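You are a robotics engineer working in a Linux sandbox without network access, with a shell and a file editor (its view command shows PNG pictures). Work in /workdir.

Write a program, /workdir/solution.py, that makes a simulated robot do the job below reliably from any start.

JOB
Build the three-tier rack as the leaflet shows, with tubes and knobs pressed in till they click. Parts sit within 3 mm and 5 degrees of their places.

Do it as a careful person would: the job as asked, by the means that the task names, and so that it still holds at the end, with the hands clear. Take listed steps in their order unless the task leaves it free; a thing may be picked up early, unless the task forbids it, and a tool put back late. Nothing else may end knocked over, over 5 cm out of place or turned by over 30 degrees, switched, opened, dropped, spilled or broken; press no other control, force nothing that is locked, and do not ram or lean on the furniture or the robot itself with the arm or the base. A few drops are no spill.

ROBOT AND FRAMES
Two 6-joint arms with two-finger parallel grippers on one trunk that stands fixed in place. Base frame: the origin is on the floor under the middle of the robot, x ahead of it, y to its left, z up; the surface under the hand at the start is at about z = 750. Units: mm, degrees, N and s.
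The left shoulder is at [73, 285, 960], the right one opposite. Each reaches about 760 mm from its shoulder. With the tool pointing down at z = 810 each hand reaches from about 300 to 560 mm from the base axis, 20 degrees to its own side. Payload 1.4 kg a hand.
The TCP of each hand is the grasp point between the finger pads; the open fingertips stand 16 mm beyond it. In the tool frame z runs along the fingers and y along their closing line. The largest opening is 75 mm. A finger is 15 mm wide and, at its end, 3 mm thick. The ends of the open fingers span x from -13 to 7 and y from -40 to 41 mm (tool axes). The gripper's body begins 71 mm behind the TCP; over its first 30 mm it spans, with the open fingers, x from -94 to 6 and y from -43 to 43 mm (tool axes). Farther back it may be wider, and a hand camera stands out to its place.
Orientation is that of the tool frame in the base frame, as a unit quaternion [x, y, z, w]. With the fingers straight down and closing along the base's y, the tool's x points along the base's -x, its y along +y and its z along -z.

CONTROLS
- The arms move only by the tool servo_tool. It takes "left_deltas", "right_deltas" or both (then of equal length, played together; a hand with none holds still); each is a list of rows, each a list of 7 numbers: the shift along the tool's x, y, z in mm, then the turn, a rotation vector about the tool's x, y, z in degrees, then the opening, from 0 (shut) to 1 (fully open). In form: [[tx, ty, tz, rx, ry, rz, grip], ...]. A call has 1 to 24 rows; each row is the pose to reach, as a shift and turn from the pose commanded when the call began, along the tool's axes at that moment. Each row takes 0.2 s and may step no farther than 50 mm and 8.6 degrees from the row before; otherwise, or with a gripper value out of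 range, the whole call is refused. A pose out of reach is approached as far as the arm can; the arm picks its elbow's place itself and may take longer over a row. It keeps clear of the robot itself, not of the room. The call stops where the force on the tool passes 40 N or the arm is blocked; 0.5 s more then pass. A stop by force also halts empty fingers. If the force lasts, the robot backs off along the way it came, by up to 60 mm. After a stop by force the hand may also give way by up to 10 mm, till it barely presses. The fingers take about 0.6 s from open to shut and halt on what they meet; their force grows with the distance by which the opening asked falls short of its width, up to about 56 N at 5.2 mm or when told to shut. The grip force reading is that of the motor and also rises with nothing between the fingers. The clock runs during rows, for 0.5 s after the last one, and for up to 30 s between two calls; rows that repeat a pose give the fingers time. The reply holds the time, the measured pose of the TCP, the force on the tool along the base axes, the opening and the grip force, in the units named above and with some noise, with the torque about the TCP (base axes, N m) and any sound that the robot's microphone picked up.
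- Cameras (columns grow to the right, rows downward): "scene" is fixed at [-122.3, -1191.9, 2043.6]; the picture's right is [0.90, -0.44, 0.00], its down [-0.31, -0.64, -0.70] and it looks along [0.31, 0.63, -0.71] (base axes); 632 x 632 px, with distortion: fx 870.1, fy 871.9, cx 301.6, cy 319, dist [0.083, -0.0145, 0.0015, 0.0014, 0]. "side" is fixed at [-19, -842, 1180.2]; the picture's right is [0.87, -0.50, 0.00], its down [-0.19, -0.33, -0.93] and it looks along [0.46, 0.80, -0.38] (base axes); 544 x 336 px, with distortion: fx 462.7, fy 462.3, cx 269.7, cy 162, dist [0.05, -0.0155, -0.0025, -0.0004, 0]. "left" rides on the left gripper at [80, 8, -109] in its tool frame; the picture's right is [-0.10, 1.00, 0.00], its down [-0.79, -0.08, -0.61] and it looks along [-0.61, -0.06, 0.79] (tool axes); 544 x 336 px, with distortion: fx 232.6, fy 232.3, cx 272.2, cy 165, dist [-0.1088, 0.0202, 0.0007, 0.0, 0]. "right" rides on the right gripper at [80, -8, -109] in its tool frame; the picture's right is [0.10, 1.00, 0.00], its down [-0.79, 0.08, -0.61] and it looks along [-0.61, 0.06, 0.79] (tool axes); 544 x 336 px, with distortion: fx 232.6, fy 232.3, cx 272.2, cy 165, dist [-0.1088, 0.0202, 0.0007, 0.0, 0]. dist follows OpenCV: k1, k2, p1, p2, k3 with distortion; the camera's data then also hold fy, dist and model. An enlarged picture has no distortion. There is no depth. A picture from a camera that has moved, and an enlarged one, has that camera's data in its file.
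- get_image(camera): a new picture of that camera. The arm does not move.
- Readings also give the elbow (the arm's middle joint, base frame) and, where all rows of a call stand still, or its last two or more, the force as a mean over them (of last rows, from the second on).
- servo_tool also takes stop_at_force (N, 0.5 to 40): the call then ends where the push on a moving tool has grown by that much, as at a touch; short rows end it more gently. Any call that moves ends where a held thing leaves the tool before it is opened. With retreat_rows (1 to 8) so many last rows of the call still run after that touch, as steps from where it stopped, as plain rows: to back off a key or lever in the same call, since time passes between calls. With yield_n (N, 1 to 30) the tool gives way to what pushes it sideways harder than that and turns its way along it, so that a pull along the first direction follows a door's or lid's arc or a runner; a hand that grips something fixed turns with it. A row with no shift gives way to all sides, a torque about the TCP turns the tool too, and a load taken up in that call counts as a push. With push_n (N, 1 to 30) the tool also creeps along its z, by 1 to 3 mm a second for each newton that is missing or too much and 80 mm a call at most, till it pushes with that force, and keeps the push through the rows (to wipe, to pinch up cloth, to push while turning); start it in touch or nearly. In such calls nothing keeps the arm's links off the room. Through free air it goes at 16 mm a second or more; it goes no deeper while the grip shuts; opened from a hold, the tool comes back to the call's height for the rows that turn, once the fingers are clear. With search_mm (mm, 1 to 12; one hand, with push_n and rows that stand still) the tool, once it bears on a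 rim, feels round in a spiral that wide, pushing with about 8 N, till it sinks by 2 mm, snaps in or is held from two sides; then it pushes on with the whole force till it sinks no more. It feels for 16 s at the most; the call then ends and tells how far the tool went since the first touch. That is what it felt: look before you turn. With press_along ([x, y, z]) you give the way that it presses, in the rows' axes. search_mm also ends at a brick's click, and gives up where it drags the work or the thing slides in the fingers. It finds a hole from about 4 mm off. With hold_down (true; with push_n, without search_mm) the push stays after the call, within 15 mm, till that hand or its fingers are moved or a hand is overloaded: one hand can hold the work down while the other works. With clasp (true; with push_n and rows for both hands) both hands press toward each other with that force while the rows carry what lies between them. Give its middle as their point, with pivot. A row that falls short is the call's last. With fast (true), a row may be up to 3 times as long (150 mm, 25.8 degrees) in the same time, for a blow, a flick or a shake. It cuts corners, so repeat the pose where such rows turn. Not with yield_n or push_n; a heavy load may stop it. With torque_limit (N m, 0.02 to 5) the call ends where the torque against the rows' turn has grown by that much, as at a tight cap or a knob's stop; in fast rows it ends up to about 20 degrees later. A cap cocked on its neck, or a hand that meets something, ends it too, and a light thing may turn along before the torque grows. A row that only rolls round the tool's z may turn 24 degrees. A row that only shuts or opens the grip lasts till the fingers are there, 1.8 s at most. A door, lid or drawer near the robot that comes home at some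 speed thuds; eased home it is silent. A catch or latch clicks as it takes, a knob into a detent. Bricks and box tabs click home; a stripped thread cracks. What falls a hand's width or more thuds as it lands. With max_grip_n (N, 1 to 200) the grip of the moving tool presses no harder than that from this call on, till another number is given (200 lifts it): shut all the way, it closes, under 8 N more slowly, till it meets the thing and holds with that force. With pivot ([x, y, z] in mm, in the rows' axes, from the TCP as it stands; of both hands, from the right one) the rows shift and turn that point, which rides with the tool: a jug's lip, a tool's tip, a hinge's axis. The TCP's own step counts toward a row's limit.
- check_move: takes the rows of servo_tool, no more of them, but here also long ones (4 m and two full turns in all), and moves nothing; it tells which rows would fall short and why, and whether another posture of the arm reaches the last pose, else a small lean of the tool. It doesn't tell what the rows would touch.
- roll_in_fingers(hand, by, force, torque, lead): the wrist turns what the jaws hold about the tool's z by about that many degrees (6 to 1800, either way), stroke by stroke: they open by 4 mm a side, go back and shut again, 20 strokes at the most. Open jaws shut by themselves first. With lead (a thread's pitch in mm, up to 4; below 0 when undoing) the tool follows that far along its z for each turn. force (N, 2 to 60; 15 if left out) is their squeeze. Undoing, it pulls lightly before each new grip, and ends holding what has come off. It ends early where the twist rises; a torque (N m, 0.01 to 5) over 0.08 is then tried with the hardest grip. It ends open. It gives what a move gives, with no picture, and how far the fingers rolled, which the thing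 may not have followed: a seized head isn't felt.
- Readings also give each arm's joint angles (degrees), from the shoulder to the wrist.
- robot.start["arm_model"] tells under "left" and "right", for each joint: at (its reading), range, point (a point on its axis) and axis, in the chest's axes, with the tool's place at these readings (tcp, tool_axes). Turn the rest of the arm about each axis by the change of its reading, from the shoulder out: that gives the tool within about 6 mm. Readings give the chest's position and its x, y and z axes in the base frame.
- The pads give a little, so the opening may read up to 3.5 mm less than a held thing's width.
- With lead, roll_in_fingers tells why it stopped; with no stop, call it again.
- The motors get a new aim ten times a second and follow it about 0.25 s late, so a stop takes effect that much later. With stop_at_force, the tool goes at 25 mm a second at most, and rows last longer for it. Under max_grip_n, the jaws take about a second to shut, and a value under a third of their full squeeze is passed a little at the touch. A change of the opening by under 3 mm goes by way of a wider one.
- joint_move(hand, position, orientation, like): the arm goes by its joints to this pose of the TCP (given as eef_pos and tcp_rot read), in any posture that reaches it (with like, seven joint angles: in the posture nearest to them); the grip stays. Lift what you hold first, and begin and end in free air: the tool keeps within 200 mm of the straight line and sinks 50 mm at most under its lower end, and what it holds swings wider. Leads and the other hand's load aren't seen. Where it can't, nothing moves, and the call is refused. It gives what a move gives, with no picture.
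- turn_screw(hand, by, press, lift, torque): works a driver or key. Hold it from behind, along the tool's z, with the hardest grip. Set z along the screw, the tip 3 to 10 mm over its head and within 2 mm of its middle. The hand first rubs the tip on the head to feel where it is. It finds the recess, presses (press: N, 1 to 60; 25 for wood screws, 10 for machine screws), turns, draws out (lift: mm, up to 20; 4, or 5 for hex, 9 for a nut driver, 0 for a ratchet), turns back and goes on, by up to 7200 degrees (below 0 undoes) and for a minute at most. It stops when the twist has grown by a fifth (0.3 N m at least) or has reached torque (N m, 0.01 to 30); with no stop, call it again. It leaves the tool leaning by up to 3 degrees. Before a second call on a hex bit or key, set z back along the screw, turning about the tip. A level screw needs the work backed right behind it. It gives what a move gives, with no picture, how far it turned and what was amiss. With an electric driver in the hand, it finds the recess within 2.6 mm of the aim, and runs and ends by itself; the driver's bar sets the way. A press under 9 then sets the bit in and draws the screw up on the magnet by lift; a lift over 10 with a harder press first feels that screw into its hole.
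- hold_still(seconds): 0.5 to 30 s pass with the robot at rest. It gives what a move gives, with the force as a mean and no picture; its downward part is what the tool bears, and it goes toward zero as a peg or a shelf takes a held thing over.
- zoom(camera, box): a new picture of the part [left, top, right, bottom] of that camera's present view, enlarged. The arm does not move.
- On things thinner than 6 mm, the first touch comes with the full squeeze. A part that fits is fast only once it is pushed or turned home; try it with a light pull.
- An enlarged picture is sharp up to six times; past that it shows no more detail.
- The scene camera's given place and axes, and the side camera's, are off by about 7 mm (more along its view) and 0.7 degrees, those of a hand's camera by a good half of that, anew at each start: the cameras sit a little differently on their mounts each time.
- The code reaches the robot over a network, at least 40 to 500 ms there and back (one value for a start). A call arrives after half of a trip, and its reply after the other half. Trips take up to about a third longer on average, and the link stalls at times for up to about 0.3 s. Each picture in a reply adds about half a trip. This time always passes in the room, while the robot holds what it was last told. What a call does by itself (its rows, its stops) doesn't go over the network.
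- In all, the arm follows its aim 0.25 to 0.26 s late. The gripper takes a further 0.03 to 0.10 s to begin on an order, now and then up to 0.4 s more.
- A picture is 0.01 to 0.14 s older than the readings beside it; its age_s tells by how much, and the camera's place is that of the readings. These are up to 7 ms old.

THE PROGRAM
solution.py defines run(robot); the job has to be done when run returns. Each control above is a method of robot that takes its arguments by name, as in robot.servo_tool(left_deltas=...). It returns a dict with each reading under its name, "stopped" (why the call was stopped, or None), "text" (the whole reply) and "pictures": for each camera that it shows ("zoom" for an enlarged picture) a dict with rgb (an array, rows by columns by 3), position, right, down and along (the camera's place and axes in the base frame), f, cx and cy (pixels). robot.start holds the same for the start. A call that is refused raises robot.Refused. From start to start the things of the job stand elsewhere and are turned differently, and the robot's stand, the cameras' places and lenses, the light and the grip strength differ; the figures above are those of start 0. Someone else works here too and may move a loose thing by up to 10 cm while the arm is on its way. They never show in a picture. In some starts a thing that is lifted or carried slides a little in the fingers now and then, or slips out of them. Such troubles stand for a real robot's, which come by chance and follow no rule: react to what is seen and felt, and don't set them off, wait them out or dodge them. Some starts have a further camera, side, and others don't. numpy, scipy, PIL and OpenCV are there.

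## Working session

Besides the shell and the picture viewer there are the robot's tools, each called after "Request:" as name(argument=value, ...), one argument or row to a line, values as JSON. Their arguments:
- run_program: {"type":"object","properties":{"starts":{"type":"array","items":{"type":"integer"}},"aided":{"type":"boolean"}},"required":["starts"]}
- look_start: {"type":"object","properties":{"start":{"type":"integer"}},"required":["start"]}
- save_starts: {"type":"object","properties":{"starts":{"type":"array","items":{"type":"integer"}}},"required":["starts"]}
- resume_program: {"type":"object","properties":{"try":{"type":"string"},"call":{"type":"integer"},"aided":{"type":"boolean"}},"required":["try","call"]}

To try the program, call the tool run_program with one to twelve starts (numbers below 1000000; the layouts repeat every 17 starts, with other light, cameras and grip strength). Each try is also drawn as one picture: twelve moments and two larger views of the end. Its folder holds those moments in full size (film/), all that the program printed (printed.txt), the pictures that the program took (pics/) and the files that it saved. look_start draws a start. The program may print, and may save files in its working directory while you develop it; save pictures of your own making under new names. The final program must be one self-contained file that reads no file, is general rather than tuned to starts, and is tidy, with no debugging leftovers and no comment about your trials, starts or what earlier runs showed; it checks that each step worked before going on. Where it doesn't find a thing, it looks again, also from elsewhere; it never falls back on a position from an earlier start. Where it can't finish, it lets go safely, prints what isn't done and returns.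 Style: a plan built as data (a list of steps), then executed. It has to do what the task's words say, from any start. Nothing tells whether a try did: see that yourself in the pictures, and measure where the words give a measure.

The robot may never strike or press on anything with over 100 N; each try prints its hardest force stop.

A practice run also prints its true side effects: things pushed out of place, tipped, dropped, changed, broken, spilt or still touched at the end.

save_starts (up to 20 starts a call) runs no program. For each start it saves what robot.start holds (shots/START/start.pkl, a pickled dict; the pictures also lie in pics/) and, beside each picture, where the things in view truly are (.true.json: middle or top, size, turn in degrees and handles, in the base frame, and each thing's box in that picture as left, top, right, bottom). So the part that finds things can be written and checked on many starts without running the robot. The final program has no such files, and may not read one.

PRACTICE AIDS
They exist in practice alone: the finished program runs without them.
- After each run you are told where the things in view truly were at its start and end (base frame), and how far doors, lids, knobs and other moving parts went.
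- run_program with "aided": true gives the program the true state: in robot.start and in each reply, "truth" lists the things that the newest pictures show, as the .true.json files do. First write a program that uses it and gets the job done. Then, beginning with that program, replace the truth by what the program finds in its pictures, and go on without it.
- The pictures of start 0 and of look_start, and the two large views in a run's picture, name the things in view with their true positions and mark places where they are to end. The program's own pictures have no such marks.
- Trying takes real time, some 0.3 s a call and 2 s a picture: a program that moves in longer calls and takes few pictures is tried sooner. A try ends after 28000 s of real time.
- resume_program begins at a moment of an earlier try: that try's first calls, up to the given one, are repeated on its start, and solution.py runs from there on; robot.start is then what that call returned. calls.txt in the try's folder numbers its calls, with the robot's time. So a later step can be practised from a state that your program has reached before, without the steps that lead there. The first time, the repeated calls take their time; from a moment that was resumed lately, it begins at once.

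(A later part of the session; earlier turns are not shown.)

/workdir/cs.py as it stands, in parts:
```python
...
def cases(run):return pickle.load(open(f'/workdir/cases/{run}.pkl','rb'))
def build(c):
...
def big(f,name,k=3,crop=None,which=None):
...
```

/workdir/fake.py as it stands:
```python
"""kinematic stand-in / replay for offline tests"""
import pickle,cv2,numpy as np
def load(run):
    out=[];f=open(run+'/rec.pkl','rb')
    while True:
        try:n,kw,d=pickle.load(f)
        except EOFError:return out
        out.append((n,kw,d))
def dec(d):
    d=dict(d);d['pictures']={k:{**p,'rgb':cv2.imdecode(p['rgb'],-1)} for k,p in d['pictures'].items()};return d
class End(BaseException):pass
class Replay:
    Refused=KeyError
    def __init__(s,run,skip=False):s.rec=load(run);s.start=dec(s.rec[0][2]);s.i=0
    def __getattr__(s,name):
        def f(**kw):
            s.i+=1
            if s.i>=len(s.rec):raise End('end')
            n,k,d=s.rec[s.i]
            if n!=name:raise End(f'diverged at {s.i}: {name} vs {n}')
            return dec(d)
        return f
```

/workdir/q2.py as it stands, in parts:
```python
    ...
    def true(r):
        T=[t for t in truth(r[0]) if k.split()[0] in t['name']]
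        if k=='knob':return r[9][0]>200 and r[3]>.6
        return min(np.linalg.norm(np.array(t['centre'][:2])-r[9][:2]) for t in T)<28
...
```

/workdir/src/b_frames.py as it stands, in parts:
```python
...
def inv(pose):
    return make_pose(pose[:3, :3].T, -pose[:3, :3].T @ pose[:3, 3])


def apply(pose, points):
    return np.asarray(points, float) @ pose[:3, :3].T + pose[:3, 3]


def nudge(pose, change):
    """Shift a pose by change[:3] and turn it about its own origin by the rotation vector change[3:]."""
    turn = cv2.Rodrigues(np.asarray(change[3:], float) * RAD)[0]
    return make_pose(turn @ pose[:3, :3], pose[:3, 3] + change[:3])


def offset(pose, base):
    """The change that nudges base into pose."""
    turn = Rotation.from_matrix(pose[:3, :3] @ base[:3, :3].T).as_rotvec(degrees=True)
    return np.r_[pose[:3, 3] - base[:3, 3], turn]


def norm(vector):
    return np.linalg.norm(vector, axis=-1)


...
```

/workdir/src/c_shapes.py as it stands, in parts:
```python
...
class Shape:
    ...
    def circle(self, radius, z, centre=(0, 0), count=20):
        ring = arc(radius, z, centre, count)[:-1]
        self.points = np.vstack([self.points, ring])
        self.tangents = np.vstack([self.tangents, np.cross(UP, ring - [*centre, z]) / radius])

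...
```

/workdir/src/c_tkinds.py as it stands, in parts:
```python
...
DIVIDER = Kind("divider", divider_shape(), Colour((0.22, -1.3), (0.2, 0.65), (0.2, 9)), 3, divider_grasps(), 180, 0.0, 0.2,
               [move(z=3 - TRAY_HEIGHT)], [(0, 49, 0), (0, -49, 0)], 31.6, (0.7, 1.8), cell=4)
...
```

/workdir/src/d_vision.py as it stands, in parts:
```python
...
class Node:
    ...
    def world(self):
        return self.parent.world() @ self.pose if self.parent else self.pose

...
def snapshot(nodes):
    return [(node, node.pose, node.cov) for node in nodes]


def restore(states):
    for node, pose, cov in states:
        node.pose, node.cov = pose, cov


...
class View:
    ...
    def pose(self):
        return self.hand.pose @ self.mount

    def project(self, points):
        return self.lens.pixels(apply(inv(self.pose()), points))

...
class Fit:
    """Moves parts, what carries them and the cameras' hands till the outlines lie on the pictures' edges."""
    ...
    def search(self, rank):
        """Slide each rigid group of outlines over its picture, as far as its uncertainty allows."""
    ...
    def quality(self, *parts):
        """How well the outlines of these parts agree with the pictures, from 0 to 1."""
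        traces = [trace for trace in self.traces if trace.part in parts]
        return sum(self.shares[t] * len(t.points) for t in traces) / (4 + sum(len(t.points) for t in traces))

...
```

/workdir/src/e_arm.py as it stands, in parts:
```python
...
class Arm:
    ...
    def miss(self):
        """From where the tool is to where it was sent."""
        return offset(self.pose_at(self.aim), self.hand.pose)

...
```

View /workdir/v/m.png

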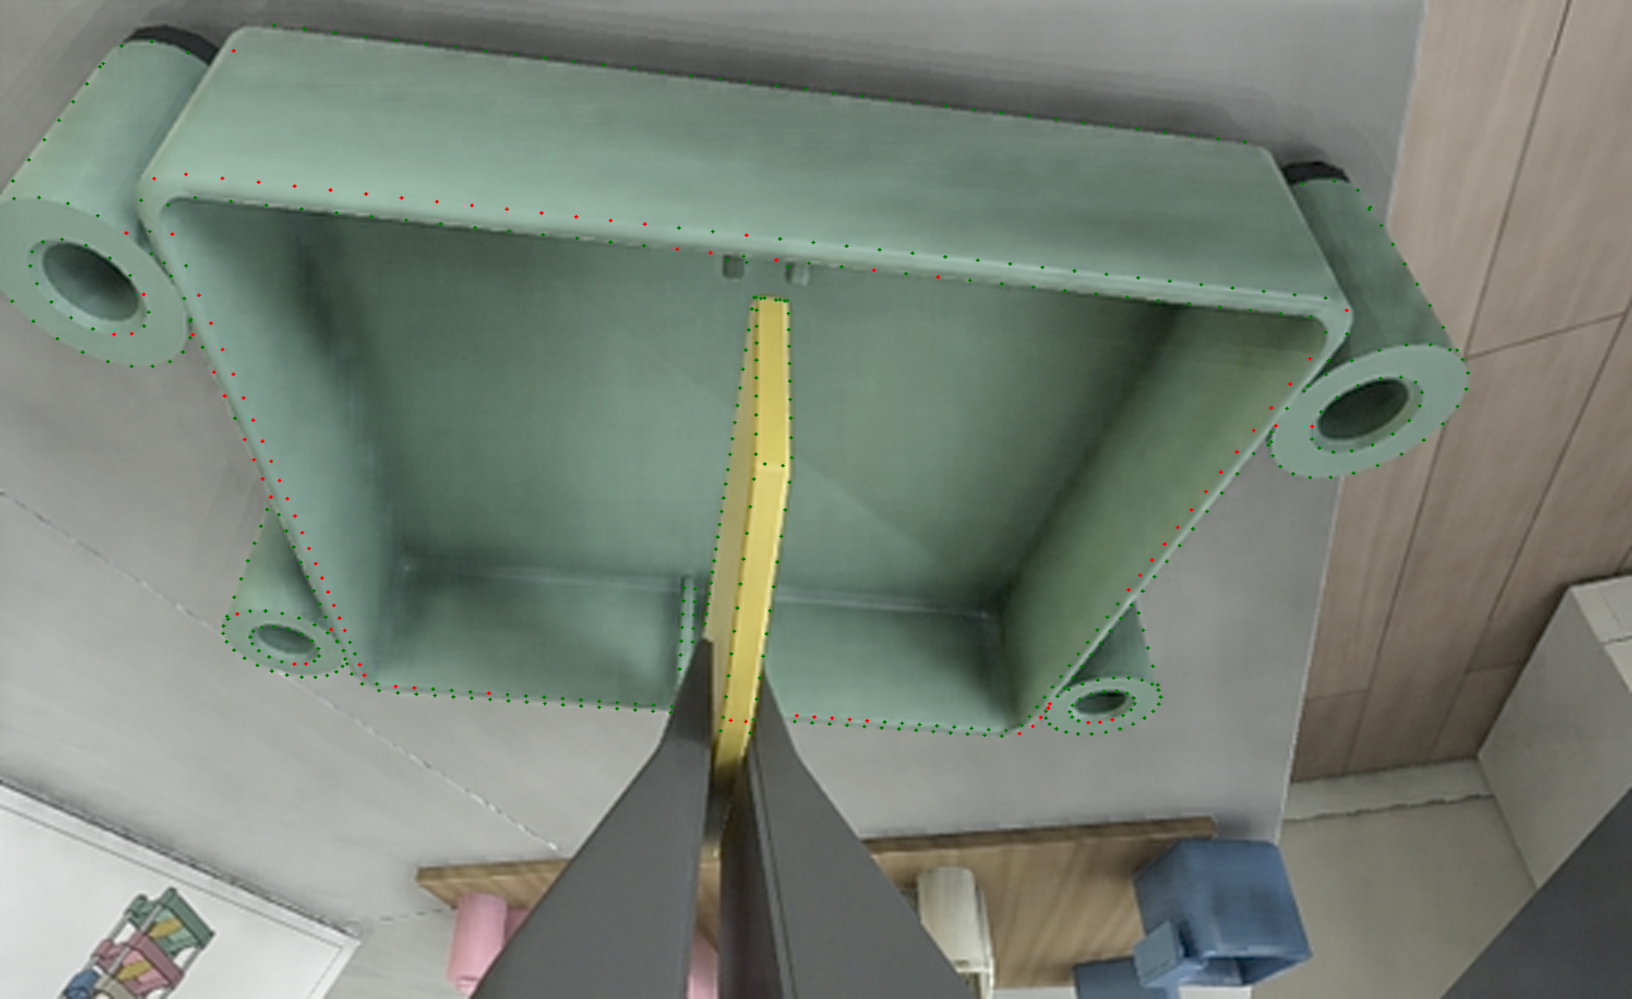

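```bash
cd /workdir && cat > s5.py <<'E'
from cs import *
import sys
ims=[]
for call in (139,150,161,176):
    c=[c for c in cases('014_start5') if c['call']==call][0]
    b,views,g,h,ns=build(c)
    f=Fit(views,[*g[0],*g[1]],b.parts);print(offset(inv(g[1][0].world())@g[0][0].world(),np.eye(4)))
    tray=g[1][0];row=[]
    for v in views:
      for sy in (1,-1):
        k=8;u0=v.project(apply(tray.world(),[0,49*sy,-2]));x0,y0=(u0-[22,22]).astype(int)
        M=np.array([[k,0,-k*x0+(k-1)/2],[0,k,-k*y0+(k-1)/2]],float)
        im=cv2.warpAffine((255*(v.rgb[:,:,::-1]/255)**.65).astype(np.uint8),M,(44*k,44*k),flags=cv2.INTER_CUBIC)
        for sx in (1,-1):
            for p in [(2.7*sx,47.2*sy,-3.4),(5.3*sx,47.2*sy,-3.4),(2.7*sx,52.2*sy,-3.4),(5.3*sx,52.2*sy,-3.4)]:
                u=v.project(apply(tray.world(),p));cv2.circle(im,tuple(np.round(M@[*u,1]).astype(int)),2,(0,0,255),-1)
        for p in DIVIDER.shape.corners:
                u=v.project(apply(g[0][0].world(),p));cv2.circle(im,tuple(np.round(M@[*u,1]).astype(int)),2,(255,0,0),-1)
        row.append(im)
    ims.append(np.hstack(row))
cv2.imwrite('/workdir/v/m.png',np.vstack(ims))
E
python3 s5.py
```

```text
[ 0.5 -1.4 -0.   0.1  0.1  0.1]
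[-0.5 -0.4  1.3 -0.1 -0.   0.2]
[ 0.1 -1.1  0.4 -0.1  0.1 -0.1]
[ 0.  -0.6  0.1  0.1 -0.1 -0.1]
```

View /workdir/v/m.png

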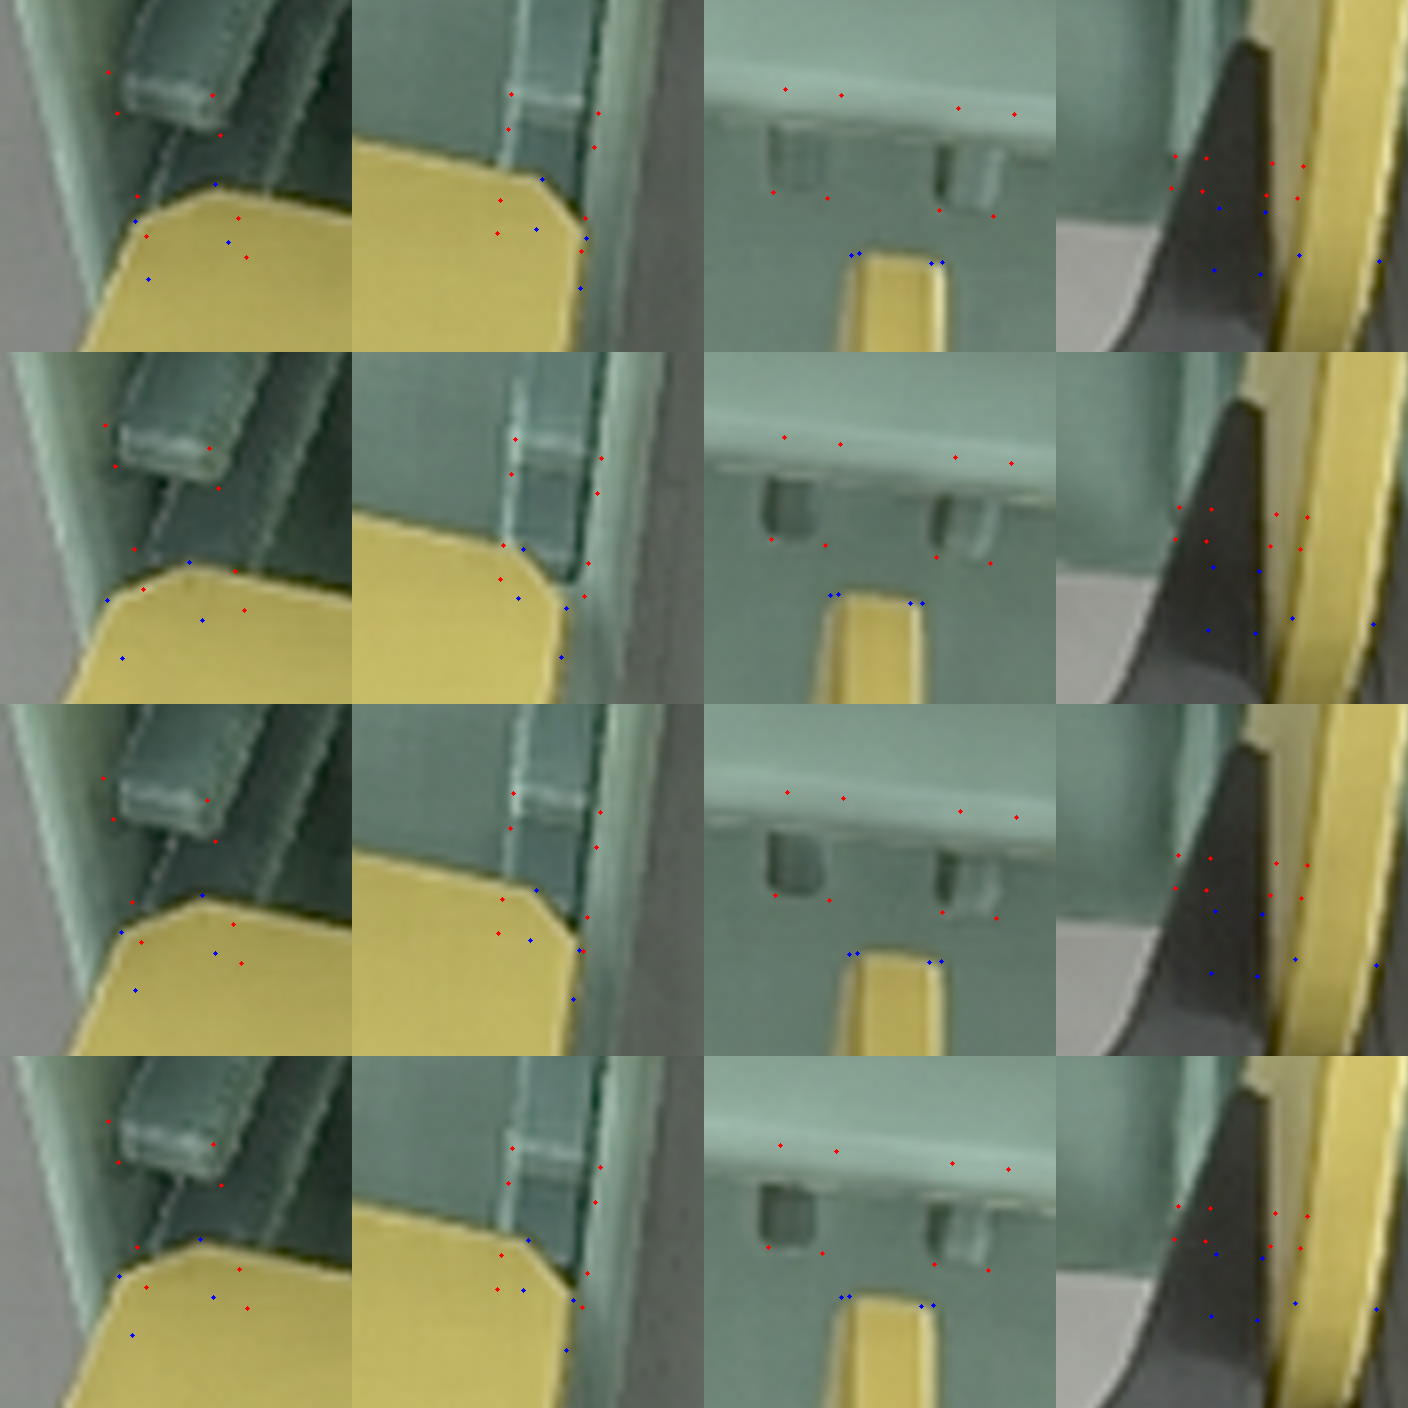

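```bash
cd /workdir && cat > an4.py <<'E'
import re,glob
for f in sorted(glob.glob('runs/01[1-4]*/log.txt')):
    kind=None;prev=None
    for l in open(f):
        m=re.search(r'STEP (\d+) (\w+)',l)
        if m:kind=m.group(2);st=m.group(1)
        if kind=='divider' and '] watch' in l:
            s=l.split('] watch')[1].strip()
            if s[0]=='1' and prev:print(f[5:16],st,re.sub(r' miss.*','',prev[2:]),'->',re.sub(r' inhand.*','',s[2:]))
            prev=s
E
python3 an4.py
```

```text
011_start0/ 1 [[ 0.6 -0.5 35.8] [ 0.5 -0.5 35.6]] rot [ 0.1 -0.2 -0. ] -> [[ 0.6 -1.  24.2] [ 0.4 -1.  23.5]] rot [ 0.4 -0.2 -0.1] miss [ 0.   0.1 -0. ]
011_start1/ 1 [[ 0.5 -0.6 34.9] [ 0.3 -0.6 35.4]] rot [-0.3  0.1 -0.1] -> [[ 0.2  0.2 26.4] [-0.7  0.3 25. ]] rot [ 0.8  0.4 -0.5] miss [-0.3 -0.2 -2.2]
011_start12 1 [[-0.4 -0.1 35.3] [-0.2 -0.1 35.6]] rot [-0.2 -0.3  0.1] -> [[  1.    1.6  31.9] [  0.9   1.6  31.4]] rot [ 0.3  0.3 -0. ] miss [ 1.7  0.1 -6.9]
011_start12 1 [[ 0.4 -0.7 36.6] [ 0.1 -0.7 36.5]] rot [ 0.1 -0.1 -0.2] -> [[-0.2  0.6 23.4] [-0.1  0.6 23.5]] rot [-0.   0.2  0.1] miss [ 0.9  0.4  0.9]
011_start5/ 1 [[-0.2 -1.5 35.8] [-0.1 -1.5 35.8]] rot [ 0.  -0.1  0.1] -> [[-0.1 -0.6 24.5] [-0.1 -0.6 24.2]] rot [ 0.2 -0.1 -0. ] miss [ 0.2  0.4 -0.1]
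012_start12 1 [[  0.5   0.8  34.6] [  0.4   0.8  34. ]] rot [ 0.3  0.1 -0.1] -> [[  0.4   0.1  25.1] [  0.3   0.1  25.1]] rot [-0.   0.2 -0. ] miss [ 0.8 -0.5 -0.8]
012_start5/ 1 [[ 0.6 -0.4 34. ] [ 0.5 -0.4 33.9]] rot [ 0.1 -0.1 -0.1] -> [[ 0.3 -1.6 30.8] [-0.1 -1.6 30.8]] rot [ 0.  -0.  -0.2] miss [ 0.2 -0.7 -6.5]
012_start5/ 1 [[-0.4 -0.5 36.4] [-0.1 -0.5 36.8]] rot [-0.2 -0.2  0.2] -> [[-0.6 -1.8 28.2] [-0.3 -1.8 29.9]] rot [-1.   0.2  0.2] miss [-0.6 -1.6 -6.2]
012_start5/ 1 [[  0.1   0.1  35.3] [  0.4   0.1  34.5]] rot [ 0.5 -0.   0.2] -> [[-0.4 -0.7 23.9] [-0.1 -0.7 23.5]] rot [ 0.3  0.1  0.1] miss [ 0.1  0.5  0.6]
013_start12 7 [[-0.4 -1.3 35.1] [-0.4 -1.3 35.5]] rot [-0.2 -0.2 -0. ] -> [[-1.4 -0.7 31.8] [-2.3 -0.7 31.4]] rot [ 0.2  0.5 -0.5] miss [-0.8 -0.9 -7.7]
013_start12 7 [[-0.6 -0.8 36. ] [-0.2 -0.8 36.3]] rot [-0.2 -0.3  0.2] -> [[-0.6  0.8 24. ] [-1.3  0.8 22.9]] rot [ 0.6  0.4 -0.4] miss [ 0.4 -0.1  0.3]
014_start0/ 1 [[ 0.1 -0.1 35.2] [-0.3 -0.1 34.9]] rot [ 0.2  0.3 -0.2] -> [[ 1.1 -1.2 32.8] [ 1.4 -1.2 32.1]] rot [ 0.5 -0.4  0.1] miss [ 1.   0.  -7.7]
014_start0/ 1 [[ 0.2 -1.3 35. ] [ 0.  -1.3 35. ]] rot [ 0.  -0.  -0.1] -> [[ 0.7 -1.1 25.1] [ 0.3 -1.1 24.9]] rot [ 0.1 -0.3 -0.2] miss [ 0.3 -0.1 -0.6]
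014_start0/ 7 [[ 0.2 -1.4 34.8] [-0.2 -1.4 34.9]] rot [-0.   0.1 -0.2] -> [[ 0.3 -1.3 32.4] [-0.1 -1.3 31.9]] rot [ 0.3 -0.4 -0.2] miss [-0.2 -0.1 -6.8]
014_start0/ 7 [[-0.4  0.6 34.9] [-0.   0.6 34.9]] rot [ 0.   0.4  0.2] -> [[ 1.1 -0.6 23.3] [ 1.1 -0.6 23.4]] rot [-0.1 -0.6 -0. ] miss [-0.2  0.4  1.1]
014_start1/ 1 [[ 0.1 -0.5 34.2] [ 0.  -0.5 33.9]] rot [ 0.2  0.1 -0.1] -> [[ 0.1 -0.6 25.9] [-0.1 -0.6 25.5]] rot [ 0.2  0.2 -0.1] miss [-0.1 -0.4 -1.5]
014_start1/ 7 [[-0.4 -0.1 36. ] [-0.3 -0.1 35.8]] rot [ 0.1 -0.4  0. ] -> [[-0.3  0.7 23.6] [-1.   0.7 22.6]] rot [ 0.6  0.1 -0.4] miss [ 0.4  0.5  1. ]
014_start12 1 [[-0.4  0.7 35.7] [-0.3  0.7 35.8]] rot [-0.1 -0.1  0. ] -> [[ 0.4 -0.3 26. ] [ 0.4 -0.3 26.1]] rot [-0.1  0.1 -0. ] miss [ 0.7 -0.8 -1.5]
014_start12 7 [[-0.1 -0.3 35. ] [-0.3 -0.3 35.1]] rot [-0.1 -0.1 -0.1] -> [[-0.5  0.7 23.8] [-1.   0.7 23. ]] rot [ 0.5  0.4 -0.3] miss [ 0.6  0.1  0.2]
014_start5/ 1 [[ 0.4 -1.4 35. ] [ 0.5 -1.4 34.9]] rot [ 0.1  0.1  0.1] -> [[ 0.1 -0.8 31.2] [-0.  -0.8 30.4]] rot [ 0.4  0.  -0.1] miss [ 0.5  0.  -6.5]
014_start5/ 1 [[-0.6 -0.4 36.2] [-0.3 -0.4 36.4]] rot [-0.2 -0.   0.2] -> [[ 0.  -0.2 31. ] [-0.6 -0.2 30.6]] rot [ 0.3  0.4 -0.4] miss [ 1.1  0.4 -6.7]
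014_start5/ 1 [[ 0.2 -1.1 35.3] [-0.1 -1.1 35.4]] rot [-0.1  0.1 -0.1] -> [[ 0.1 -1.5 30.2] [-0.5 -1.5 29.9]] rot [ 0.2  0.1 -0.4] miss [ 0.1 -0.7 -6.3]
014_start5/ 1 [[ 0.1 -0.6 35.3] [-0.  -0.6 35. ]] rot [ 0.2 -0.1 -0.1] -> [[ 0.3 -1.4 30.4] [-0.2 -1.4 29.9]] rot [ 0.3  0.  -0.3] miss [ 0.5 -0.6 -6.1]
014_start5/ 1 [[ 0.  -1.2 35.4] [ 0.1 -1.2 35.4]] rot [-0.   0.1  0.1] -> [[-0.7 -1.4 28.9] [-0.7 -1.4 29.5]] rot [-0.4  0.1  0. ] miss [-0.  -0.7 -5.9]
014_start5/ 1 [[-0.4 -1.2 35.3] [-0.2 -1.2 35.1]] rot [ 0.1 -0.2  0.1] -> [[ 0.4 -0.6 31.2] [-0.4 -0.6 30.4]] rot [ 0.5  0.3 -0.4] miss [ 0.8 -0.2 -6.5]
014_start5/ 1 [[ 0.2 -1.1 34.8] [ 0.1 -1.1 35. ]] rot [-0.1  0.4 -0.1] -> [[-0.  -0.4 31.2] [-0.4 -0.4 30.8]] rot [ 0.2  0.3 -0.2] miss [ 0.7  0.1 -7. ]
014_start5/ 1 [[-0.1 -1.  35.3] [-0.2 -1.  35.5]] rot [-0.1  0.  -0.1] -> [[ 0.2 -0.9 31.2] [-0.2 -0.9 30.8]] rot [ 0.2  0.1 -0.2] miss [ 0.7 -0.1 -6.8]
014_start5/ 1 [[ 0.4 -0.3 36. ] [ 0.4 -0.3 35.7]] rot [ 0.2  0.   0. ] -> [[-0.1 -0.8 31.2] [-0.4 -0.8 30.5]] rot [ 0.4  0.2 -0.2] miss [ 0.2  0.1 -7.1]
014_start5/ 1 [[-0.2 -0.1 35. ] [ 0.1 -0.1 35.7]] rot [-0.4  0.   0.2] -> [[  0.2   0.8  31. ] [  0.    0.8  30.4]] rot [ 0.4 -0.1 -0.1] miss [ 1.7  1.  -6.8]
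014_start5/ 1 [[-0.6 -1.7 36. ] [ 0.1 -1.7 36.6]] rot [-0.4  0.1  0.4] -> [[ 0.3 -0.4 31. ] [ 0.1 -0.4 30. ]] rot [ 0.6  0.4 -0.1] miss [ 0.9 -0.3 -6.7]
014_start5/ 1 [[ 0.4 -0.5 36. ] [ 0.3 -0.5 36.3]] rot [-0.2  0.1 -0. ] -> [[ 0.5 -0.9 31.2] [ 0.1 -0.9 30.8]] rot [ 0.2  0.2 -0.2] miss [ 0.9 -0.3 -6.9]
014_start5/ 1 [[ 0.2 -0.7 35.1] [ 0.3 -0.7 34.4]] rot [ 0.4  0.   0. ] -> [[-0.3 -1.4 30.5] [-0.7 -1.4 29.6]] rot [ 0.5  0.2 -0.2] miss [-0.1 -0.9 -6.3]
014_start5/ 1 [[-0.3 -0.7 35.9] [-0.1 -0.7 36.5]] rot [-0.3 -0.1  0.1] -> [[ 0.3 -0.8 31.1] [-0.2 -0.8 31. ]] rot [ 0.1  0.3 -0.3] miss [ 1.  -0.3 -7. ]
014_start5/ 1 [[-0.3 -1.1 35.7] [-0.3 -1.1 35.5]] rot [ 0.2  0.1  0. ] -> [[-0.4 -0.1 23.3] [-0.6 -0.1 22.4]] rot [ 0.5  0.1 -0.2] miss [ 0.5 -0.   1.2]
014_start5/ 7 [[ 0.4 -1.2 34.5] [ 0.2 -1.2 34.6]] rot [-0.1  0.3 -0.1] -> [[-0.1 -0.7 25.4] [-0.7 -0.7 24.9]] rot [ 0.3  0.5 -0.4] miss [ 0.6 -0.  -0.9]
014_start5/ 13 [[-0.1 -0.9 35.9] [ 0.3 -0.9 35.9]] rot [ 0.   0.2  0.3] -> [[-0.1 -0.4 24.6] [-0.4 -0.4 24.3]] rot [ 0.2  0.3 -0.2] miss [ 0.5  0.1 -0.2]
```

```bash
cd /workdir && cat > b1.py <<'E'
from cs import *
import time
# look at the calibration cases of start 2 from many starting points
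rng=np.random.default_rng(0)
for c in cases('014_start2')[:13]:
    b,views,g,h,ns=build(c);p=g[0][0];st=snapshot(ns);res=[]
    f=Fit(views,[p],b.parts);rel0=inv(views[0].pose())@p.world();q0=f.quality(p)
    for k in range(14):
        restore(st);p.pose=nudge(p.pose,rng.normal(size=6)*[4,4,6,1.5,1.5,2])
        f=Fit(views,[p],b.parts);rel=inv(views[0].pose())@p.world();res.append((f.quality(p),norm(rel[:3,3])-norm(rel0[:3,3])))
    res.sort(reverse=True)
    print(c['call'],f'{q0:.2f} |',' '.join(f'{q:.2f}/{d:.0f}' for q,d in res))
E
python3 b1.py
```

```text
10 0.65 | 0.67/-0 0.67/0 0.65/-0 0.65/-0 0.64/-0 0.64/-0 0.64/-0 0.64/-0 0.64/0 0.64/0 0.64/-0 0.28/-4 0.20/-8 0.13/-4
12 0.66 | 0.69/-0 0.67/-0 0.67/0 0.67/-0 0.67/-0 0.66/0 0.66/0 0.66/0 0.65/0 0.65/0 0.65/0 0.65/0 0.65/0 0.64/0
14 0.67 | 0.68/0 0.67/-0 0.67/0 0.67/-0 0.67/0 0.67/-0 0.67/-0 0.67/0 0.67/0 0.67/0 0.67/0 0.67/-0 0.67/0 0.31/-2
16 0.61 | 0.62/0 0.62/-0 0.62/0 0.62/-0 0.62/0 0.61/-0 0.61/0 0.61/-0 0.61/0 0.61/0 0.61/-0 0.60/-0 0.48/-1 0.22/11
18 0.64 | 0.65/0 0.64/-0 0.64/0 0.64/0 0.64/0 0.64/0 0.64/-0 0.64/0 0.64/-0 0.64/0 0.64/0 0.64/0 0.63/0 0.18/-3
20 0.65 | 0.67/-0 0.66/0 0.66/-0 0.66/-0 0.66/-0 0.66/-0 0.66/-0 0.65/-0 0.65/0 0.65/-0 0.65/0 0.65/0 0.65/0 0.65/0
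24 0.21 | 0.20/-7 0.20/-7 0.19/-8 0.17/-6 0.17/-10 0.16/0 0.15/-9 0.15/-11 0.14/-10 0.14/-10 0.14/-8 0.14/-7 0.13/-10 0.13/-17
28 0.61 | 0.62/0 0.62/-0 0.61/0 0.61/-0 0.61/-0 0.61/0 0.61/-0 0.61/-0 0.61/-0 0.61/-0 0.50/2 0.27/18 0.26/17 0.19/14
34 0.64 | 0.65/-0 0.65/0 0.65/0 0.65/0 0.65/-0 0.64/-0 0.64/-0 0.64/-0 0.64/-0 0.64/-0 0.64/-0 0.64/0 0.63/0 0.63/0
36 0.61 | 0.64/0 0.62/0 0.62/0 0.62/0 0.62/0 0.62/-0 0.62/-0 0.62/0 0.61/-0 0.61/-0 0.61/-0 0.61/-0 0.61/0 0.60/-0
38 0.66 | 0.67/-0 0.67/-0 0.67/0 0.67/-0 0.67/-0 0.67/-0 0.67/-0 0.66/0 0.66/0 0.66/0 0.66/0 0.66/-0 0.66/-0 0.66/0
40 0.53 | 0.56/0 0.55/0 0.55/0 0.55/0 0.54/-0 0.52/0 0.52/-0 0.52/0 0.52/0 0.52/0 0.40/0 0.37/-5 0.36/-4 0.27/-3
42 0.64 | 0.65/-0 0.65/-0 0.65/0 0.65/-0 0.64/-0 0.64/-0 0.64/-0 0.64/-0 0.64/0 0.64/-0 0.64/-0 0.64/0 0.63/-0 0.62/-1
```

```bash
cd /workdir && grep -E "bias|fit|TROUBLE" runs/014_start2/log.txt | cut -c1-200 | head -60; cat > b2.py <<'E'
from cs import *
for c in cases('014_start2'):
    if c['call']==24:
        b,views,g,h,ns=build(c);p=g[0][0]
        f=Fit(views,[p],b.parts);big(f,'m.png',2)
E
python3 b2.py
```

```text
[1 0s]   fit1 r0 0.02s s2.5 fingers 0.90[0.93/132] [ 6.8 -3.  -5.6] 
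[2 0s]   fit2 r0 0.02s s1.9 fingers 0.84[0.87/132] [ 3.2 -1.6 -3.7] 
[6 3s]   fit4 r0 0.11s s0.9 green 0.70[0.71/337] [ 484.5  163.   798.6] col 0.96
[9 7s]   fit5 r0 0.02s s2.5 fingers 0.89[0.92/118] [ 6.7 -2.9 -5.7] 
[10 7s]   fit6 r0 0.13s s0.8 green 0.65[0.65/537] [ 485.9  164.2  797.2] col 0.87
[10 7s] bias [0.0, 0.1, 0.1, 0.1, 2.7, -0.7, -0.0, -0.0, -0.1, 0.1, -0.0] [-0.0, -0.0, 0.0, 0.0, -0.0, 0.0, 0.0, 0.0, 0.0, 0.0, 0.0] worst 0.15 [ 494.9  186.2  796. ]
[12 10s]   fit7 r0 0.10s s1.1 green 0.66[0.67/546] [ 493.5  186.7  796.6] col 0.87
[12 10s] bias [0.0, 0.1, 0.3, 0.4, 3.5, 2.8, 0.0, -0.0, -0.3, 0.0, -0.2] [-0.0, -0.0, -0.0, -0.0, -0.0, 0.0, 0.0, 0.0, 0.0, 0.0, 0.0] worst 1.25 [ 492.3  191.6  796. ]
[14 13s]   fit8 r0 0.09s s0.1 green 0.67[0.68/544] [ 492.4  191.3  795.8] col 0.81
[14 13s] bias [-0.0, 0.1, 0.3, 0.5, 3.6, 2.8, 0.0, 0.0, -0.3, -0.0, -0.2] [-0.0, -0.0, 0.0, -0.0, 0.0, 0.0, 0.0, 0.0, 0.0, 0.0, 0.0] worst 1.46 [ 492.1  191.3  796. ]
[16 15s]   fit9 r0 0.10s s0.1 green 0.61[0.61/520] [ 491.9  191.3  796.3] col 0.89
[16 15s] bias [0.0, 0.1, 0.3, 0.4, 3.5, 2.8, -0.0, 0.0, -0.3, 0.1, -0.3] [-0.0, 0.0, -0.0, 0.0, 0.0, 0.0, 0.0, 0.0, 0.0, 0.0, 0.0] worst 1.45 [ 491.9  190.9  796. ]
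[18 18s]   fit10 r0 0.03s s0.6 green 0.64[0.64/546] [ 491.6  193.2  795.2] col 0.90
[18 18s] bias [-0.0, 0.2, 0.1, 0.4, 3.5, 2.8, -0.0, 0.0, -0.1, 0.1, -0.2] [-0.0, 0.0, 0.0, 0.0, -0.0, 0.0, 0.0, 0.0, 0.0, 0.0, 0.0] worst 2.23 [ 492.8  191.3  796. ]
[20 21s]   fit11 r0 0.03s s0.5 green 0.65[0.65/549] [ 491.7  192.6  796.6] col 0.93
[20 21s] bias [0.0, 0.2, 0.2, 0.2, 3.6, 3.0, -0.0, 0.0, 0.1, 0.1, -0.2] [0.0, -0.0, -0.0, 0.0, -0.0, -0.0, 0.0, 0.0, 0.0, 0.0, 0.0] worst 2.00 [ 493.1  191.8  796. ]
[23 28s]   fit12 r0 0.02s s1.7 fingers 0.93[0.96/118] [ 3.  -1.4 -3.9] 
[24 28s]   fit13 r0 0.21s s1.7 green 0.21[0.21/536] [ 493.1  194.2  792.9] col 0.73
[24 28s]   fit14 r1 0.15s s1.2 green 0.19[0.19/535] [ 492.2  192.   795. ] col 0.65
[24 28s]   fit15 r0 0.18s s1.7 green 0.20[0.21/536] [ 492.7  197.3  791.9] col 0.73
[24 28s]   fit16 r0 0.10s s0.8 green 0.16[0.16/544] [ 493.1  194.1  794.5] col 0.67
[24 28s]   fit17 r0 0.06s s0.4 green 0.13[0.13/535] [ 492.1  192.3  796.2] col 0.64
[24 28s]   fit18 r1 0.10s s1.5 green 0.19[0.19/536] [ 492.1  194.9  792.8] col 0.66
[24 28s]   fit19 r0 0.10s s0.6 green 0.19[0.19/551] [ 491.9  191.8  797.4] col 0.59
[24 28s]   fit20 r0 0.07s s0.7 green 0.13[0.13/523] [ 492.3  190.6  795.6] col 0.65
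[24 28s]   fit21 r2 0.10s s2.4 green 0.18[0.18/539] [ 490.5  195.5  791.8] col 0.66
[24 28s]   fit22 r0 0.09s s1.2 green 0.15[0.15/533] [ 491.7  191.4  795.6] col 0.67
[24 28s]   fit23 r0 0.08s s0.9 green 0.18[0.18/525] [ 491.5  189.9  799.4] col 0.73
[26 28s]   fit25 r0 0.09s s4.8 green 0.63[0.64/533] [ 490.   215.5  806.3] col 0.96
[26 28s] bias [0.6, 0.2, 0.3, 0.2, 3.6, 3.0, -3.2, 0.2, 0.1, 0.1, -0.2] [-1.6, -0.1, -0.0, 4.1, -0.5, 1.2, 3.2, -0.2, 0.9, 0.1, 0.1] worst 2.02 [ 488.6  187.6  796. ]
[28 34s]   fit26 r0 0.13s s1.6 green 0.61[0.62/527] [ 486.6  184.   800.1] col 0.96
[28 34s] bias [2.3, 0.1, 0.3, 0.2, 3.5, 2.8, -4.4, 1.7, 0.2, -0.2, -0.1] [-0.8, -0.8, 1.5, 5.0, 1.1, 3.3, 4.4, -1.7, -2.4, 0.6, 0.1] worst 7.99 [ 483.4  175.5  796. ]
[30 34s]   fit28 r0 0.04s s0.8 green 0.65[0.66/563] [ 483.6  179.   793.1] col 0.82
[33 42s]   fit29 r0 0.02s s2.5 fingers 0.91[0.94/118] [ 6.7 -3.  -5.6] 
[34 42s]   fit30 r0 0.05s s0.9 green 0.64[0.64/537] [ 483.9  175.8  794.9] col 0.89
[34 42s] bias [0.0, 0.0, 0.0, 0.4, 2.7, -0.7, -0.0, -0.0, 0.0, 0.1, -0.0] [0.0, -0.0, -0.0, 0.0, 0.0, -0.0, 0.0, 0.0, 0.0, 0.0, 0.0] worst 0.15 [ 492.8  186.8  796. ]
[36 45s]   fit31 r0 0.08s s0.9 green 0.61[0.62/553] [ 491.7  186.9  796.6] col 0.85
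[36 45s] bias [0.0, 0.1, 0.2, 0.5, 3.6, 2.8, -0.0, -0.0, -0.2, -0.0, -0.2] [-0.0, 0.0, -0.0, 0.0, -0.0, -0.0, 0.0, 0.0, 0.0, 0.0, 0.0] worst 1.02 [ 492.6  191.7  796. ]
[38 47s]   fit32 r0 0.07s s0.1 green 0.66[0.67/546] [ 492.6  191.4  795.9] col 0.83
[38 47s] bias [-0.0, 0.0, 0.2, 0.5, 3.7, 2.9, 0.0, -0.0, -0.2, -0.0, -0.2] [0.0, -0.0, -0.0, 0.0, -0.0, -0.0, 0.0, 0.0, 0.0, 0.0, 0.0] worst 1.14 [ 492.3  191.5  796. ]
[40 50s]   fit33 r0 0.14s s0.1 green 0.53[0.53/532] [ 492.5  191.4  795.8] col 0.89
[40 50s]   fit34 r1 0.08s s0.1 green 0.52[0.53/532] [ 492.5  191.4  795.8] col 0.89
[40 50s]   fit35 r0 0.07s s0.1 green 0.53[0.53/532] [ 492.6  191.5  795.8] col 0.89
[40 50s]   fit36 r0 0.10s s1.1 green 0.26[0.26/534] [ 490.9  190.9  797.1] col 0.87
[40 50s]   fit37 r0 0.10s s1.4 green 0.56[0.56/532] [ 492.3  189.8  795.7] col 0.89
[40 50s]   fit38 r1 0.07s s0.1 green 0.53[0.53/532] [ 492.6  191.5  795.8] col 0.89
[40 50s]   fit39 r0 0.12s s1.0 green 0.19[0.19/561] [ 494.1  190.7  794.3] col 0.86
[40 50s]   fit40 r0 0.09s s1.8 green 0.19[0.19/559] [ 491.3  197.1  799. ] col 0.92
[40 50s]   fit41 r2 0.07s s0.1 green 0.56[0.56/532] [ 492.8  191.5  795.7] col 0.89
[40 50s] bias [0.0, 0.1, 0.2, 0.4, 3.6, 3.1, -0.0, -0.0, -0.1, 0.1, -0.2] [-0.0, 0.0, 0.0, -0.0, -0.0, -0.0, 0.0, 0.0, 0.0, 0.0, 0.0] worst 1.66 [ 493.   191.5  796. ]
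[42 53s]   fit42 r0 0.04s s0.4 green 0.64[0.64/545] [ 492.7  193.2  795.7] col 0.93
[42 53s] bias [-0.0, 0.2, -0.0, 0.5, 3.6, 3.1, -0.0, 0.0, -0.2, 0.0, -0.1] [-0.0, -0.0, -0.0, -0.0, -0.0, 0.0, 0.0, 0.0, 0.0, 0.0, 0.0] worst 2.06 [ 493.8  191.9  796. ]
[44 55s]   fit43 r0 0.03s s0.3 green 0.62[0.62/551] [ 492.8  192.6  796.5] col 0.94
[44 55s] bias [0.0, 0.2, -0.0, 0.4, 3.6, 3.1, -0.0, 0.0, -0.1, 0.0, -0.1] [-0.0, -0.0, 0.0, 0.0, 0.0, 0.0, 0.0, 0.0, 0.0, 0.0, 0.0] worst 2.13 [ 493.9  192.2  796. ]
[47 62s]   fit44 r0 0.02s s1.6 fingers 0.94[0.97/118] [ 3.  -1.4 -3.8] 
[48 62s]   fit45 r0 0.14s s1.3 green 0.17[0.18/536] [ 493.   192.3  794.9] col 0.66
[48 62s]   fit46 r1 0.13s s1.4 green 0.19[0.19/536] [ 493.2  193.8  793.8] col 0.73
[48 62s]   fit47 r0 0.11s s1.2 green 0.19[0.19/536] [ 491.7  193.2  794.5] col 0.66
[48 62s]   fit48 r0 0.09s s0.8 green 0.17[0.18/535] [ 493.1  195.6  793.8] col 0.67
[48 62s]   fit49 r0 0.08s s1.1 green 0.12[0.12/524] [ 492.4  193.3  794.4] col 0.62
```

View /workdir/v/m.png

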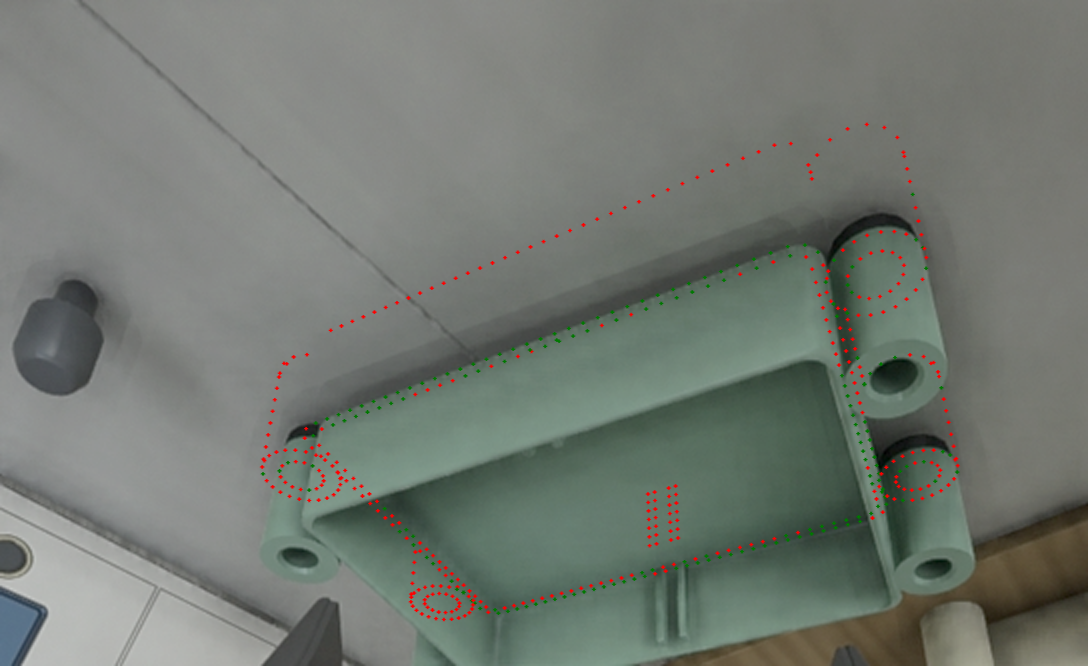

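```bash
cd /workdir && for r in runs/01[0-5]*; do echo -n "$r "; grep "\] bias" $r/log.txt | tail -1 | cut -d' ' -f4- ; done; python3 - <<'E'
import json
for s in (0,1,2,4,5,12,13):
    t=json.load(open(f'/workdir/shots/{s}/pics/000_scene.true.json'))
    t=t if isinstance(t,list) else t.get('things',t)
    for x in t:
        if 'green' in x['name']:print(s,{k:v for k,v in x.items() if k!='box'})
E
grep -E "bias|fit" runs/015_start2/log.txt | cut -c1-200 | tail -30; cat x1.py
```

```text
runs/010_start0 [0.42, 0.27, 0.05, -0.51, 0.4, 0.49] [-2.48, 0.33, 0.51, 1.07, -3.43, -1.0] worst 2.30 [499.9 -58.  796. ]
runs/010_start1 [-2.59, -0.03, 0.84, 1.71, -0.31, 2.6] [0.12, 0.26, -0.05, -1.52, -2.5, 0.15] worst 2.90 [ 438.9  112.3  796. ]
runs/010_start12 [0.64, 0.09, 0.04, -1.05, 3.41, 1.13] [-0.26, -0.02, 0.71, -1.94, -1.39, -1.78] worst 4.82 [ 308.9  126.5  796. ]
runs/010_start5 [-0.85, 0.62, 0.52, 3.0, 1.12, -3.86] [0.35, -0.3, 1.0, 0.72, -0.31, 3.2] worst 2.25 [ 362.8   57.8  796. ]
runs/011_start0 [0.3, 0.0, 0.1, -0.4, 0.4, 0.9, -2.4, 2.7, 0.1, 0.2, 0.1] [-1.4, 0.2, 0.4, 1.3, -3.4, -0.4, 2.4, -2.7, -0.2, -0.5, -0.1] worst 2.36 [497.9 -53.4 796. ]
runs/011_start1 [-1.5, 0.2, 0.6, 2.0, -0.5, 2.9, 2.4, 2.3, -0.8, 0.4, -0.5] [0.1, 0.3, -0.1, -1.4, -2.5, 0.9, -2.4, -2.3, 0.1, -0.3, -0.3] worst 2.91 [ 437.9  108.8  796. ]
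runs/011_start12 [0.6, 0.3, 0.2, -1.3, 3.5, 1.3, -0.8, -0.4, -0.8, -0.0, -0.6] [0.0, 0.4, 0.4, -1.9, -1.4, -1.3, 0.8, 0.4, 1.1, -0.4, -0.6] worst 2.63 [ 309.8  126.8  796. ]
runs/011_start5 [-0.1, 0.2, 0.7, 3.0, 1.0, -3.2, 1.0, 2.3, -0.8, 0.5, -0.2] [0.6, -0.2, 0.6, 1.0, -0.2, 3.6, -1.0, -2.3, 1.6, -0.2, 0.3] worst 2.41 [ 360.3   56.3  796. ]
runs/012_start12 [0.6, 0.3, 0.1, -1.2, 3.5, 1.3, -0.8, -0.4, -1.2, 0.0, -0.7] [0.0, 0.4, 0.4, -1.9, -1.4, -1.3, 0.8, 0.4, 1.0, -0.4, -0.6] worst 3.22 [ 309.7  126.9  796. ]
runs/012_start5 [0.0, 0.3, 0.7, 2.9, 1.0, -3.1, 0.8, 2.3, -0.9, 0.5, -0.3] [0.6, -0.2, 0.7, 1.0, -0.3, 3.6, -0.8, -2.3, 1.7, -0.2, 0.3] worst 2.37 [ 360.3   56.   796. ]
runs/013_start12 runs/014_start0 [0.4, 0.0, -0.0, -0.4, 0.5, 1.0, -2.5, 3.0, 0.2, 0.2, 0.2] [-1.3, 0.3, 0.3, 1.3, -3.4, -0.4, 2.5, -3.0, -0.2, -0.5, -0.1] worst 2.34 [498.  -53.6 796. ]
runs/014_start1 [-1.5, 0.2, 0.6, 2.0, -0.5, 3.0, 2.3, 2.3, -0.9, 0.5, -0.5] [0.1, 0.2, -0.2, -1.3, -2.4, 0.8, -2.3, -2.3, 0.2, -0.3, -0.2] worst 3.11 [ 438.   108.8  796. ]
runs/014_start12 [0.6, 0.3, 0.1, -1.2, 3.5, 1.3, -0.8, -0.4, -1.1, 0.0, -0.6] [0.0, 0.3, 0.5, -1.9, -1.4, -1.3, 0.8, 0.4, 1.2, -0.4, -0.6] worst 2.80 [ 309.6  126.8  796. ]
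runs/014_start2 [2.2, 0.1, -0.1, 0.5, 3.6, 2.9, -5.5, -0.1, -0.1, -0.1, 0.1] [-1.5, -0.7, 2.5, 4.1, -1.2, 3.3, 5.5, 0.1, -2.5, -0.4, -1.3] worst 9.39 [ 483.1  174.7  796. ]
runs/014_start4 [-0.1, 0.2, 0.4, 0.2, 0.6, 2.4, -0.6, 3.3, -0.3, 0.2, -0.2] [-0.5, -0.1, -0.0, -0.0, -2.3, 0.6, 0.6, -3.3, 0.4, -0.5, 0.5] worst 2.30 [503.9  -4.8 796. ]
runs/014_start5 [0.0, 0.3, 0.7, 2.9, 1.0, -3.1, 0.9, 2.4, -0.8, 0.5, -0.3] [0.6, -0.2, 0.6, 1.0, -0.2, 3.6, -0.9, -2.4, 1.5, -0.2, 0.3] worst 2.49 [ 360.2   56.2  796. ]
runs/015_start2 0 {'name': 'green bottom tray', 'centre': [500.0, -53.0, 773.0], 'size': [194.0, 110.0, 46.0], 'yaw': -179.0, 'tilt': 0, 'foot_top_z': [750.0, 796.0]}
1 {'name': 'green bottom tray', 'centre': [440.0, 100.0, 773.0], 'size': [194.0, 110.0, 46.0], 'yaw': 14.0, 'tilt': 0, 'foot_top_z': [750.0, 796.0]}
2 {'name': 'green bottom tray', 'centre': [492.0, 184.0, 773.0], 'size': [194.0, 110.0, 46.0], 'yaw': -14.0, 'tilt': 0, 'foot_top_z': [750.0, 796.0]}
4 {'name': 'green bottom tray', 'centre': [504.0, -7.0, 773.0], 'size': [194.0, 110.0, 46.0], 'yaw': -71.0, 'tilt': 0, 'foot_top_z': [750.0, 796.0]}
5 {'name': 'green bottom tray', 'centre': [371.0, 50.0, 773.0], 'size': [194.0, 110.0, 46.0], 'yaw': 139.0, 'tilt': 0, 'foot_top_z': [750.0, 796.0]}
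12 {'name': 'green bottom tray', 'centre': [305.0, 123.0, 773.0], 'size': [194.0, 110.0, 46.0], 'yaw': -49.0, 'tilt': 0, 'foot_top_z': [750.0, 796.0]}
13 {'name': 'green bottom tray', 'centre': [354.0, -37.0, 773.0], 'size': [194.0, 110.0, 46.0], 'yaw': -178.0, 'tilt': 0, 'foot_top_z': [750.0, 796.0]}
[1 0s]   fit1 r0 0.02s s2.5 fingers 0.90[0.93/132] [ 6.79 -3.03 -5.56] 
[2 0s]   fit2 r0 0.02s s1.9 fingers 0.84[0.87/132] [ 3.15 -1.6  -3.74] 
[9 10s]   fit3 r0 0.16s s1.2 green 0.62[0.62/534] [ 487.66  178.73  802.31] col 0.97
[12 12s]   fit4 r0 0.10s s1.2 green 0.62[0.62/530] [ 487.49  178.59  802.7 ] col 0.97
[15 15s]   fit5 r0 0.12s s1.2 green 0.61[0.62/534] [ 487.6   178.66  802.36] col 0.97
[18 19s]   fit6 r0 0.21s s1.1 green 0.64[0.64/535] [ 487.67  178.77  802.17] col 0.97
[21 23s]   fit7 r0 0.15s s1.2 green 0.61[0.62/526] [ 487.62  178.69  802.25] col 0.97
[24 25s]   fit8 r0 0.15s s1.2 green 0.61[0.62/523] [ 487.76  178.66  802.23] col 0.97
[28 29s]   fit9 r0 0.15s s1.2 green 0.70[0.70/534] [ 487.56  179.04  802.77] col 0.97
[31 31s]   fit10 r0 0.17s s1.2 green 0.68[0.69/534] [ 487.41  178.94  802.86] col 0.97
[34 34s]   fit11 r0 0.17s s1.1 green 0.68[0.69/534] [ 487.54  179.01  802.33] col 0.97
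[37 38s]   fit12 r0 0.11s s1.1 green 0.69[0.70/533] [ 487.68  179.06  802.23] col 0.97
[40 42s]   fit13 r0 0.18s s1.1 green 0.67[0.67/533] [ 487.63  179.09  802.25] col 0.97
[43 44s]   fit14 r0 0.17s s1.1 green 0.67[0.68/534] [ 487.57  178.95  802.34] col 0.97
[47 48s]   fit15 r0 0.14s s1.2 green 0.69[0.69/533] [ 487.2   179.31  802.61] col 0.97
[50 50s]   fit16 r0 0.16s s1.2 green 0.67[0.67/533] [ 487.14  179.18  802.5 ] col 0.97
[53 53s]   fit17 r0 0.17s s1.1 green 0.68[0.69/533] [ 487.5   179.38  802.19] col 0.97
[56 57s]   fit18 r0 0.11s s1.1 green 0.69[0.70/533] [ 487.51  179.28  802.24] col 0.97
[59 60s]   fit19 r0 0.16s s1.1 green 0.68[0.68/533] [ 487.38  179.43  802.11] col 0.97
[62 63s]   fit20 r0 0.16s s1.1 green 0.65[0.65/533] [ 487.4   179.35  802.27] col 0.97
def exp(robot):
    b=Builder(robot);np.set_printoptions(precision=2)
    for arm in b.arms:b.find_mount(arm,b.view(arm))
    b.park(b.arms[0]);arm=b.arms[1]
    T=move(492,184,796)@rz(-14);p=Part(GREEN,T);b.parts=[p]
    arm.bias=np.array([-2.3,0,0,5.5,-1.3,.3]);arm.aim=arm.aim+arm.bias;arm.forget_look()
    for q in ([48.6,48.3,52.6,48.9,89.7,0],[52,38,66,40,95,-10],[55.3,30.9,78.5,30.9,98.8,-20.3]):
        q=np.array(q)+arm.bias
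        b.travel(arm,q)
        for d in ([0]*6,[0,4,-4,0,0,0],[0,-4,4,0,0,0],[0,-4,-4,0,0,0],[0,-4,0,4,0,0],[0,0,0,-4,0,0]):
            arm.follow([q+d],20);arm.follow([q],10)
            p.set_loose(T);p.cov=spread(8,8,8,2,2,2)
            ok=b.fit([b.view(arm,p.corners(25))],[p])
            H=T@inv(inv(arm.hand.pose)@p.pose)
            print(ok,d,inverse(-1,H)-arm.reading,offset(H,forward(-1,arm.reading)))
```

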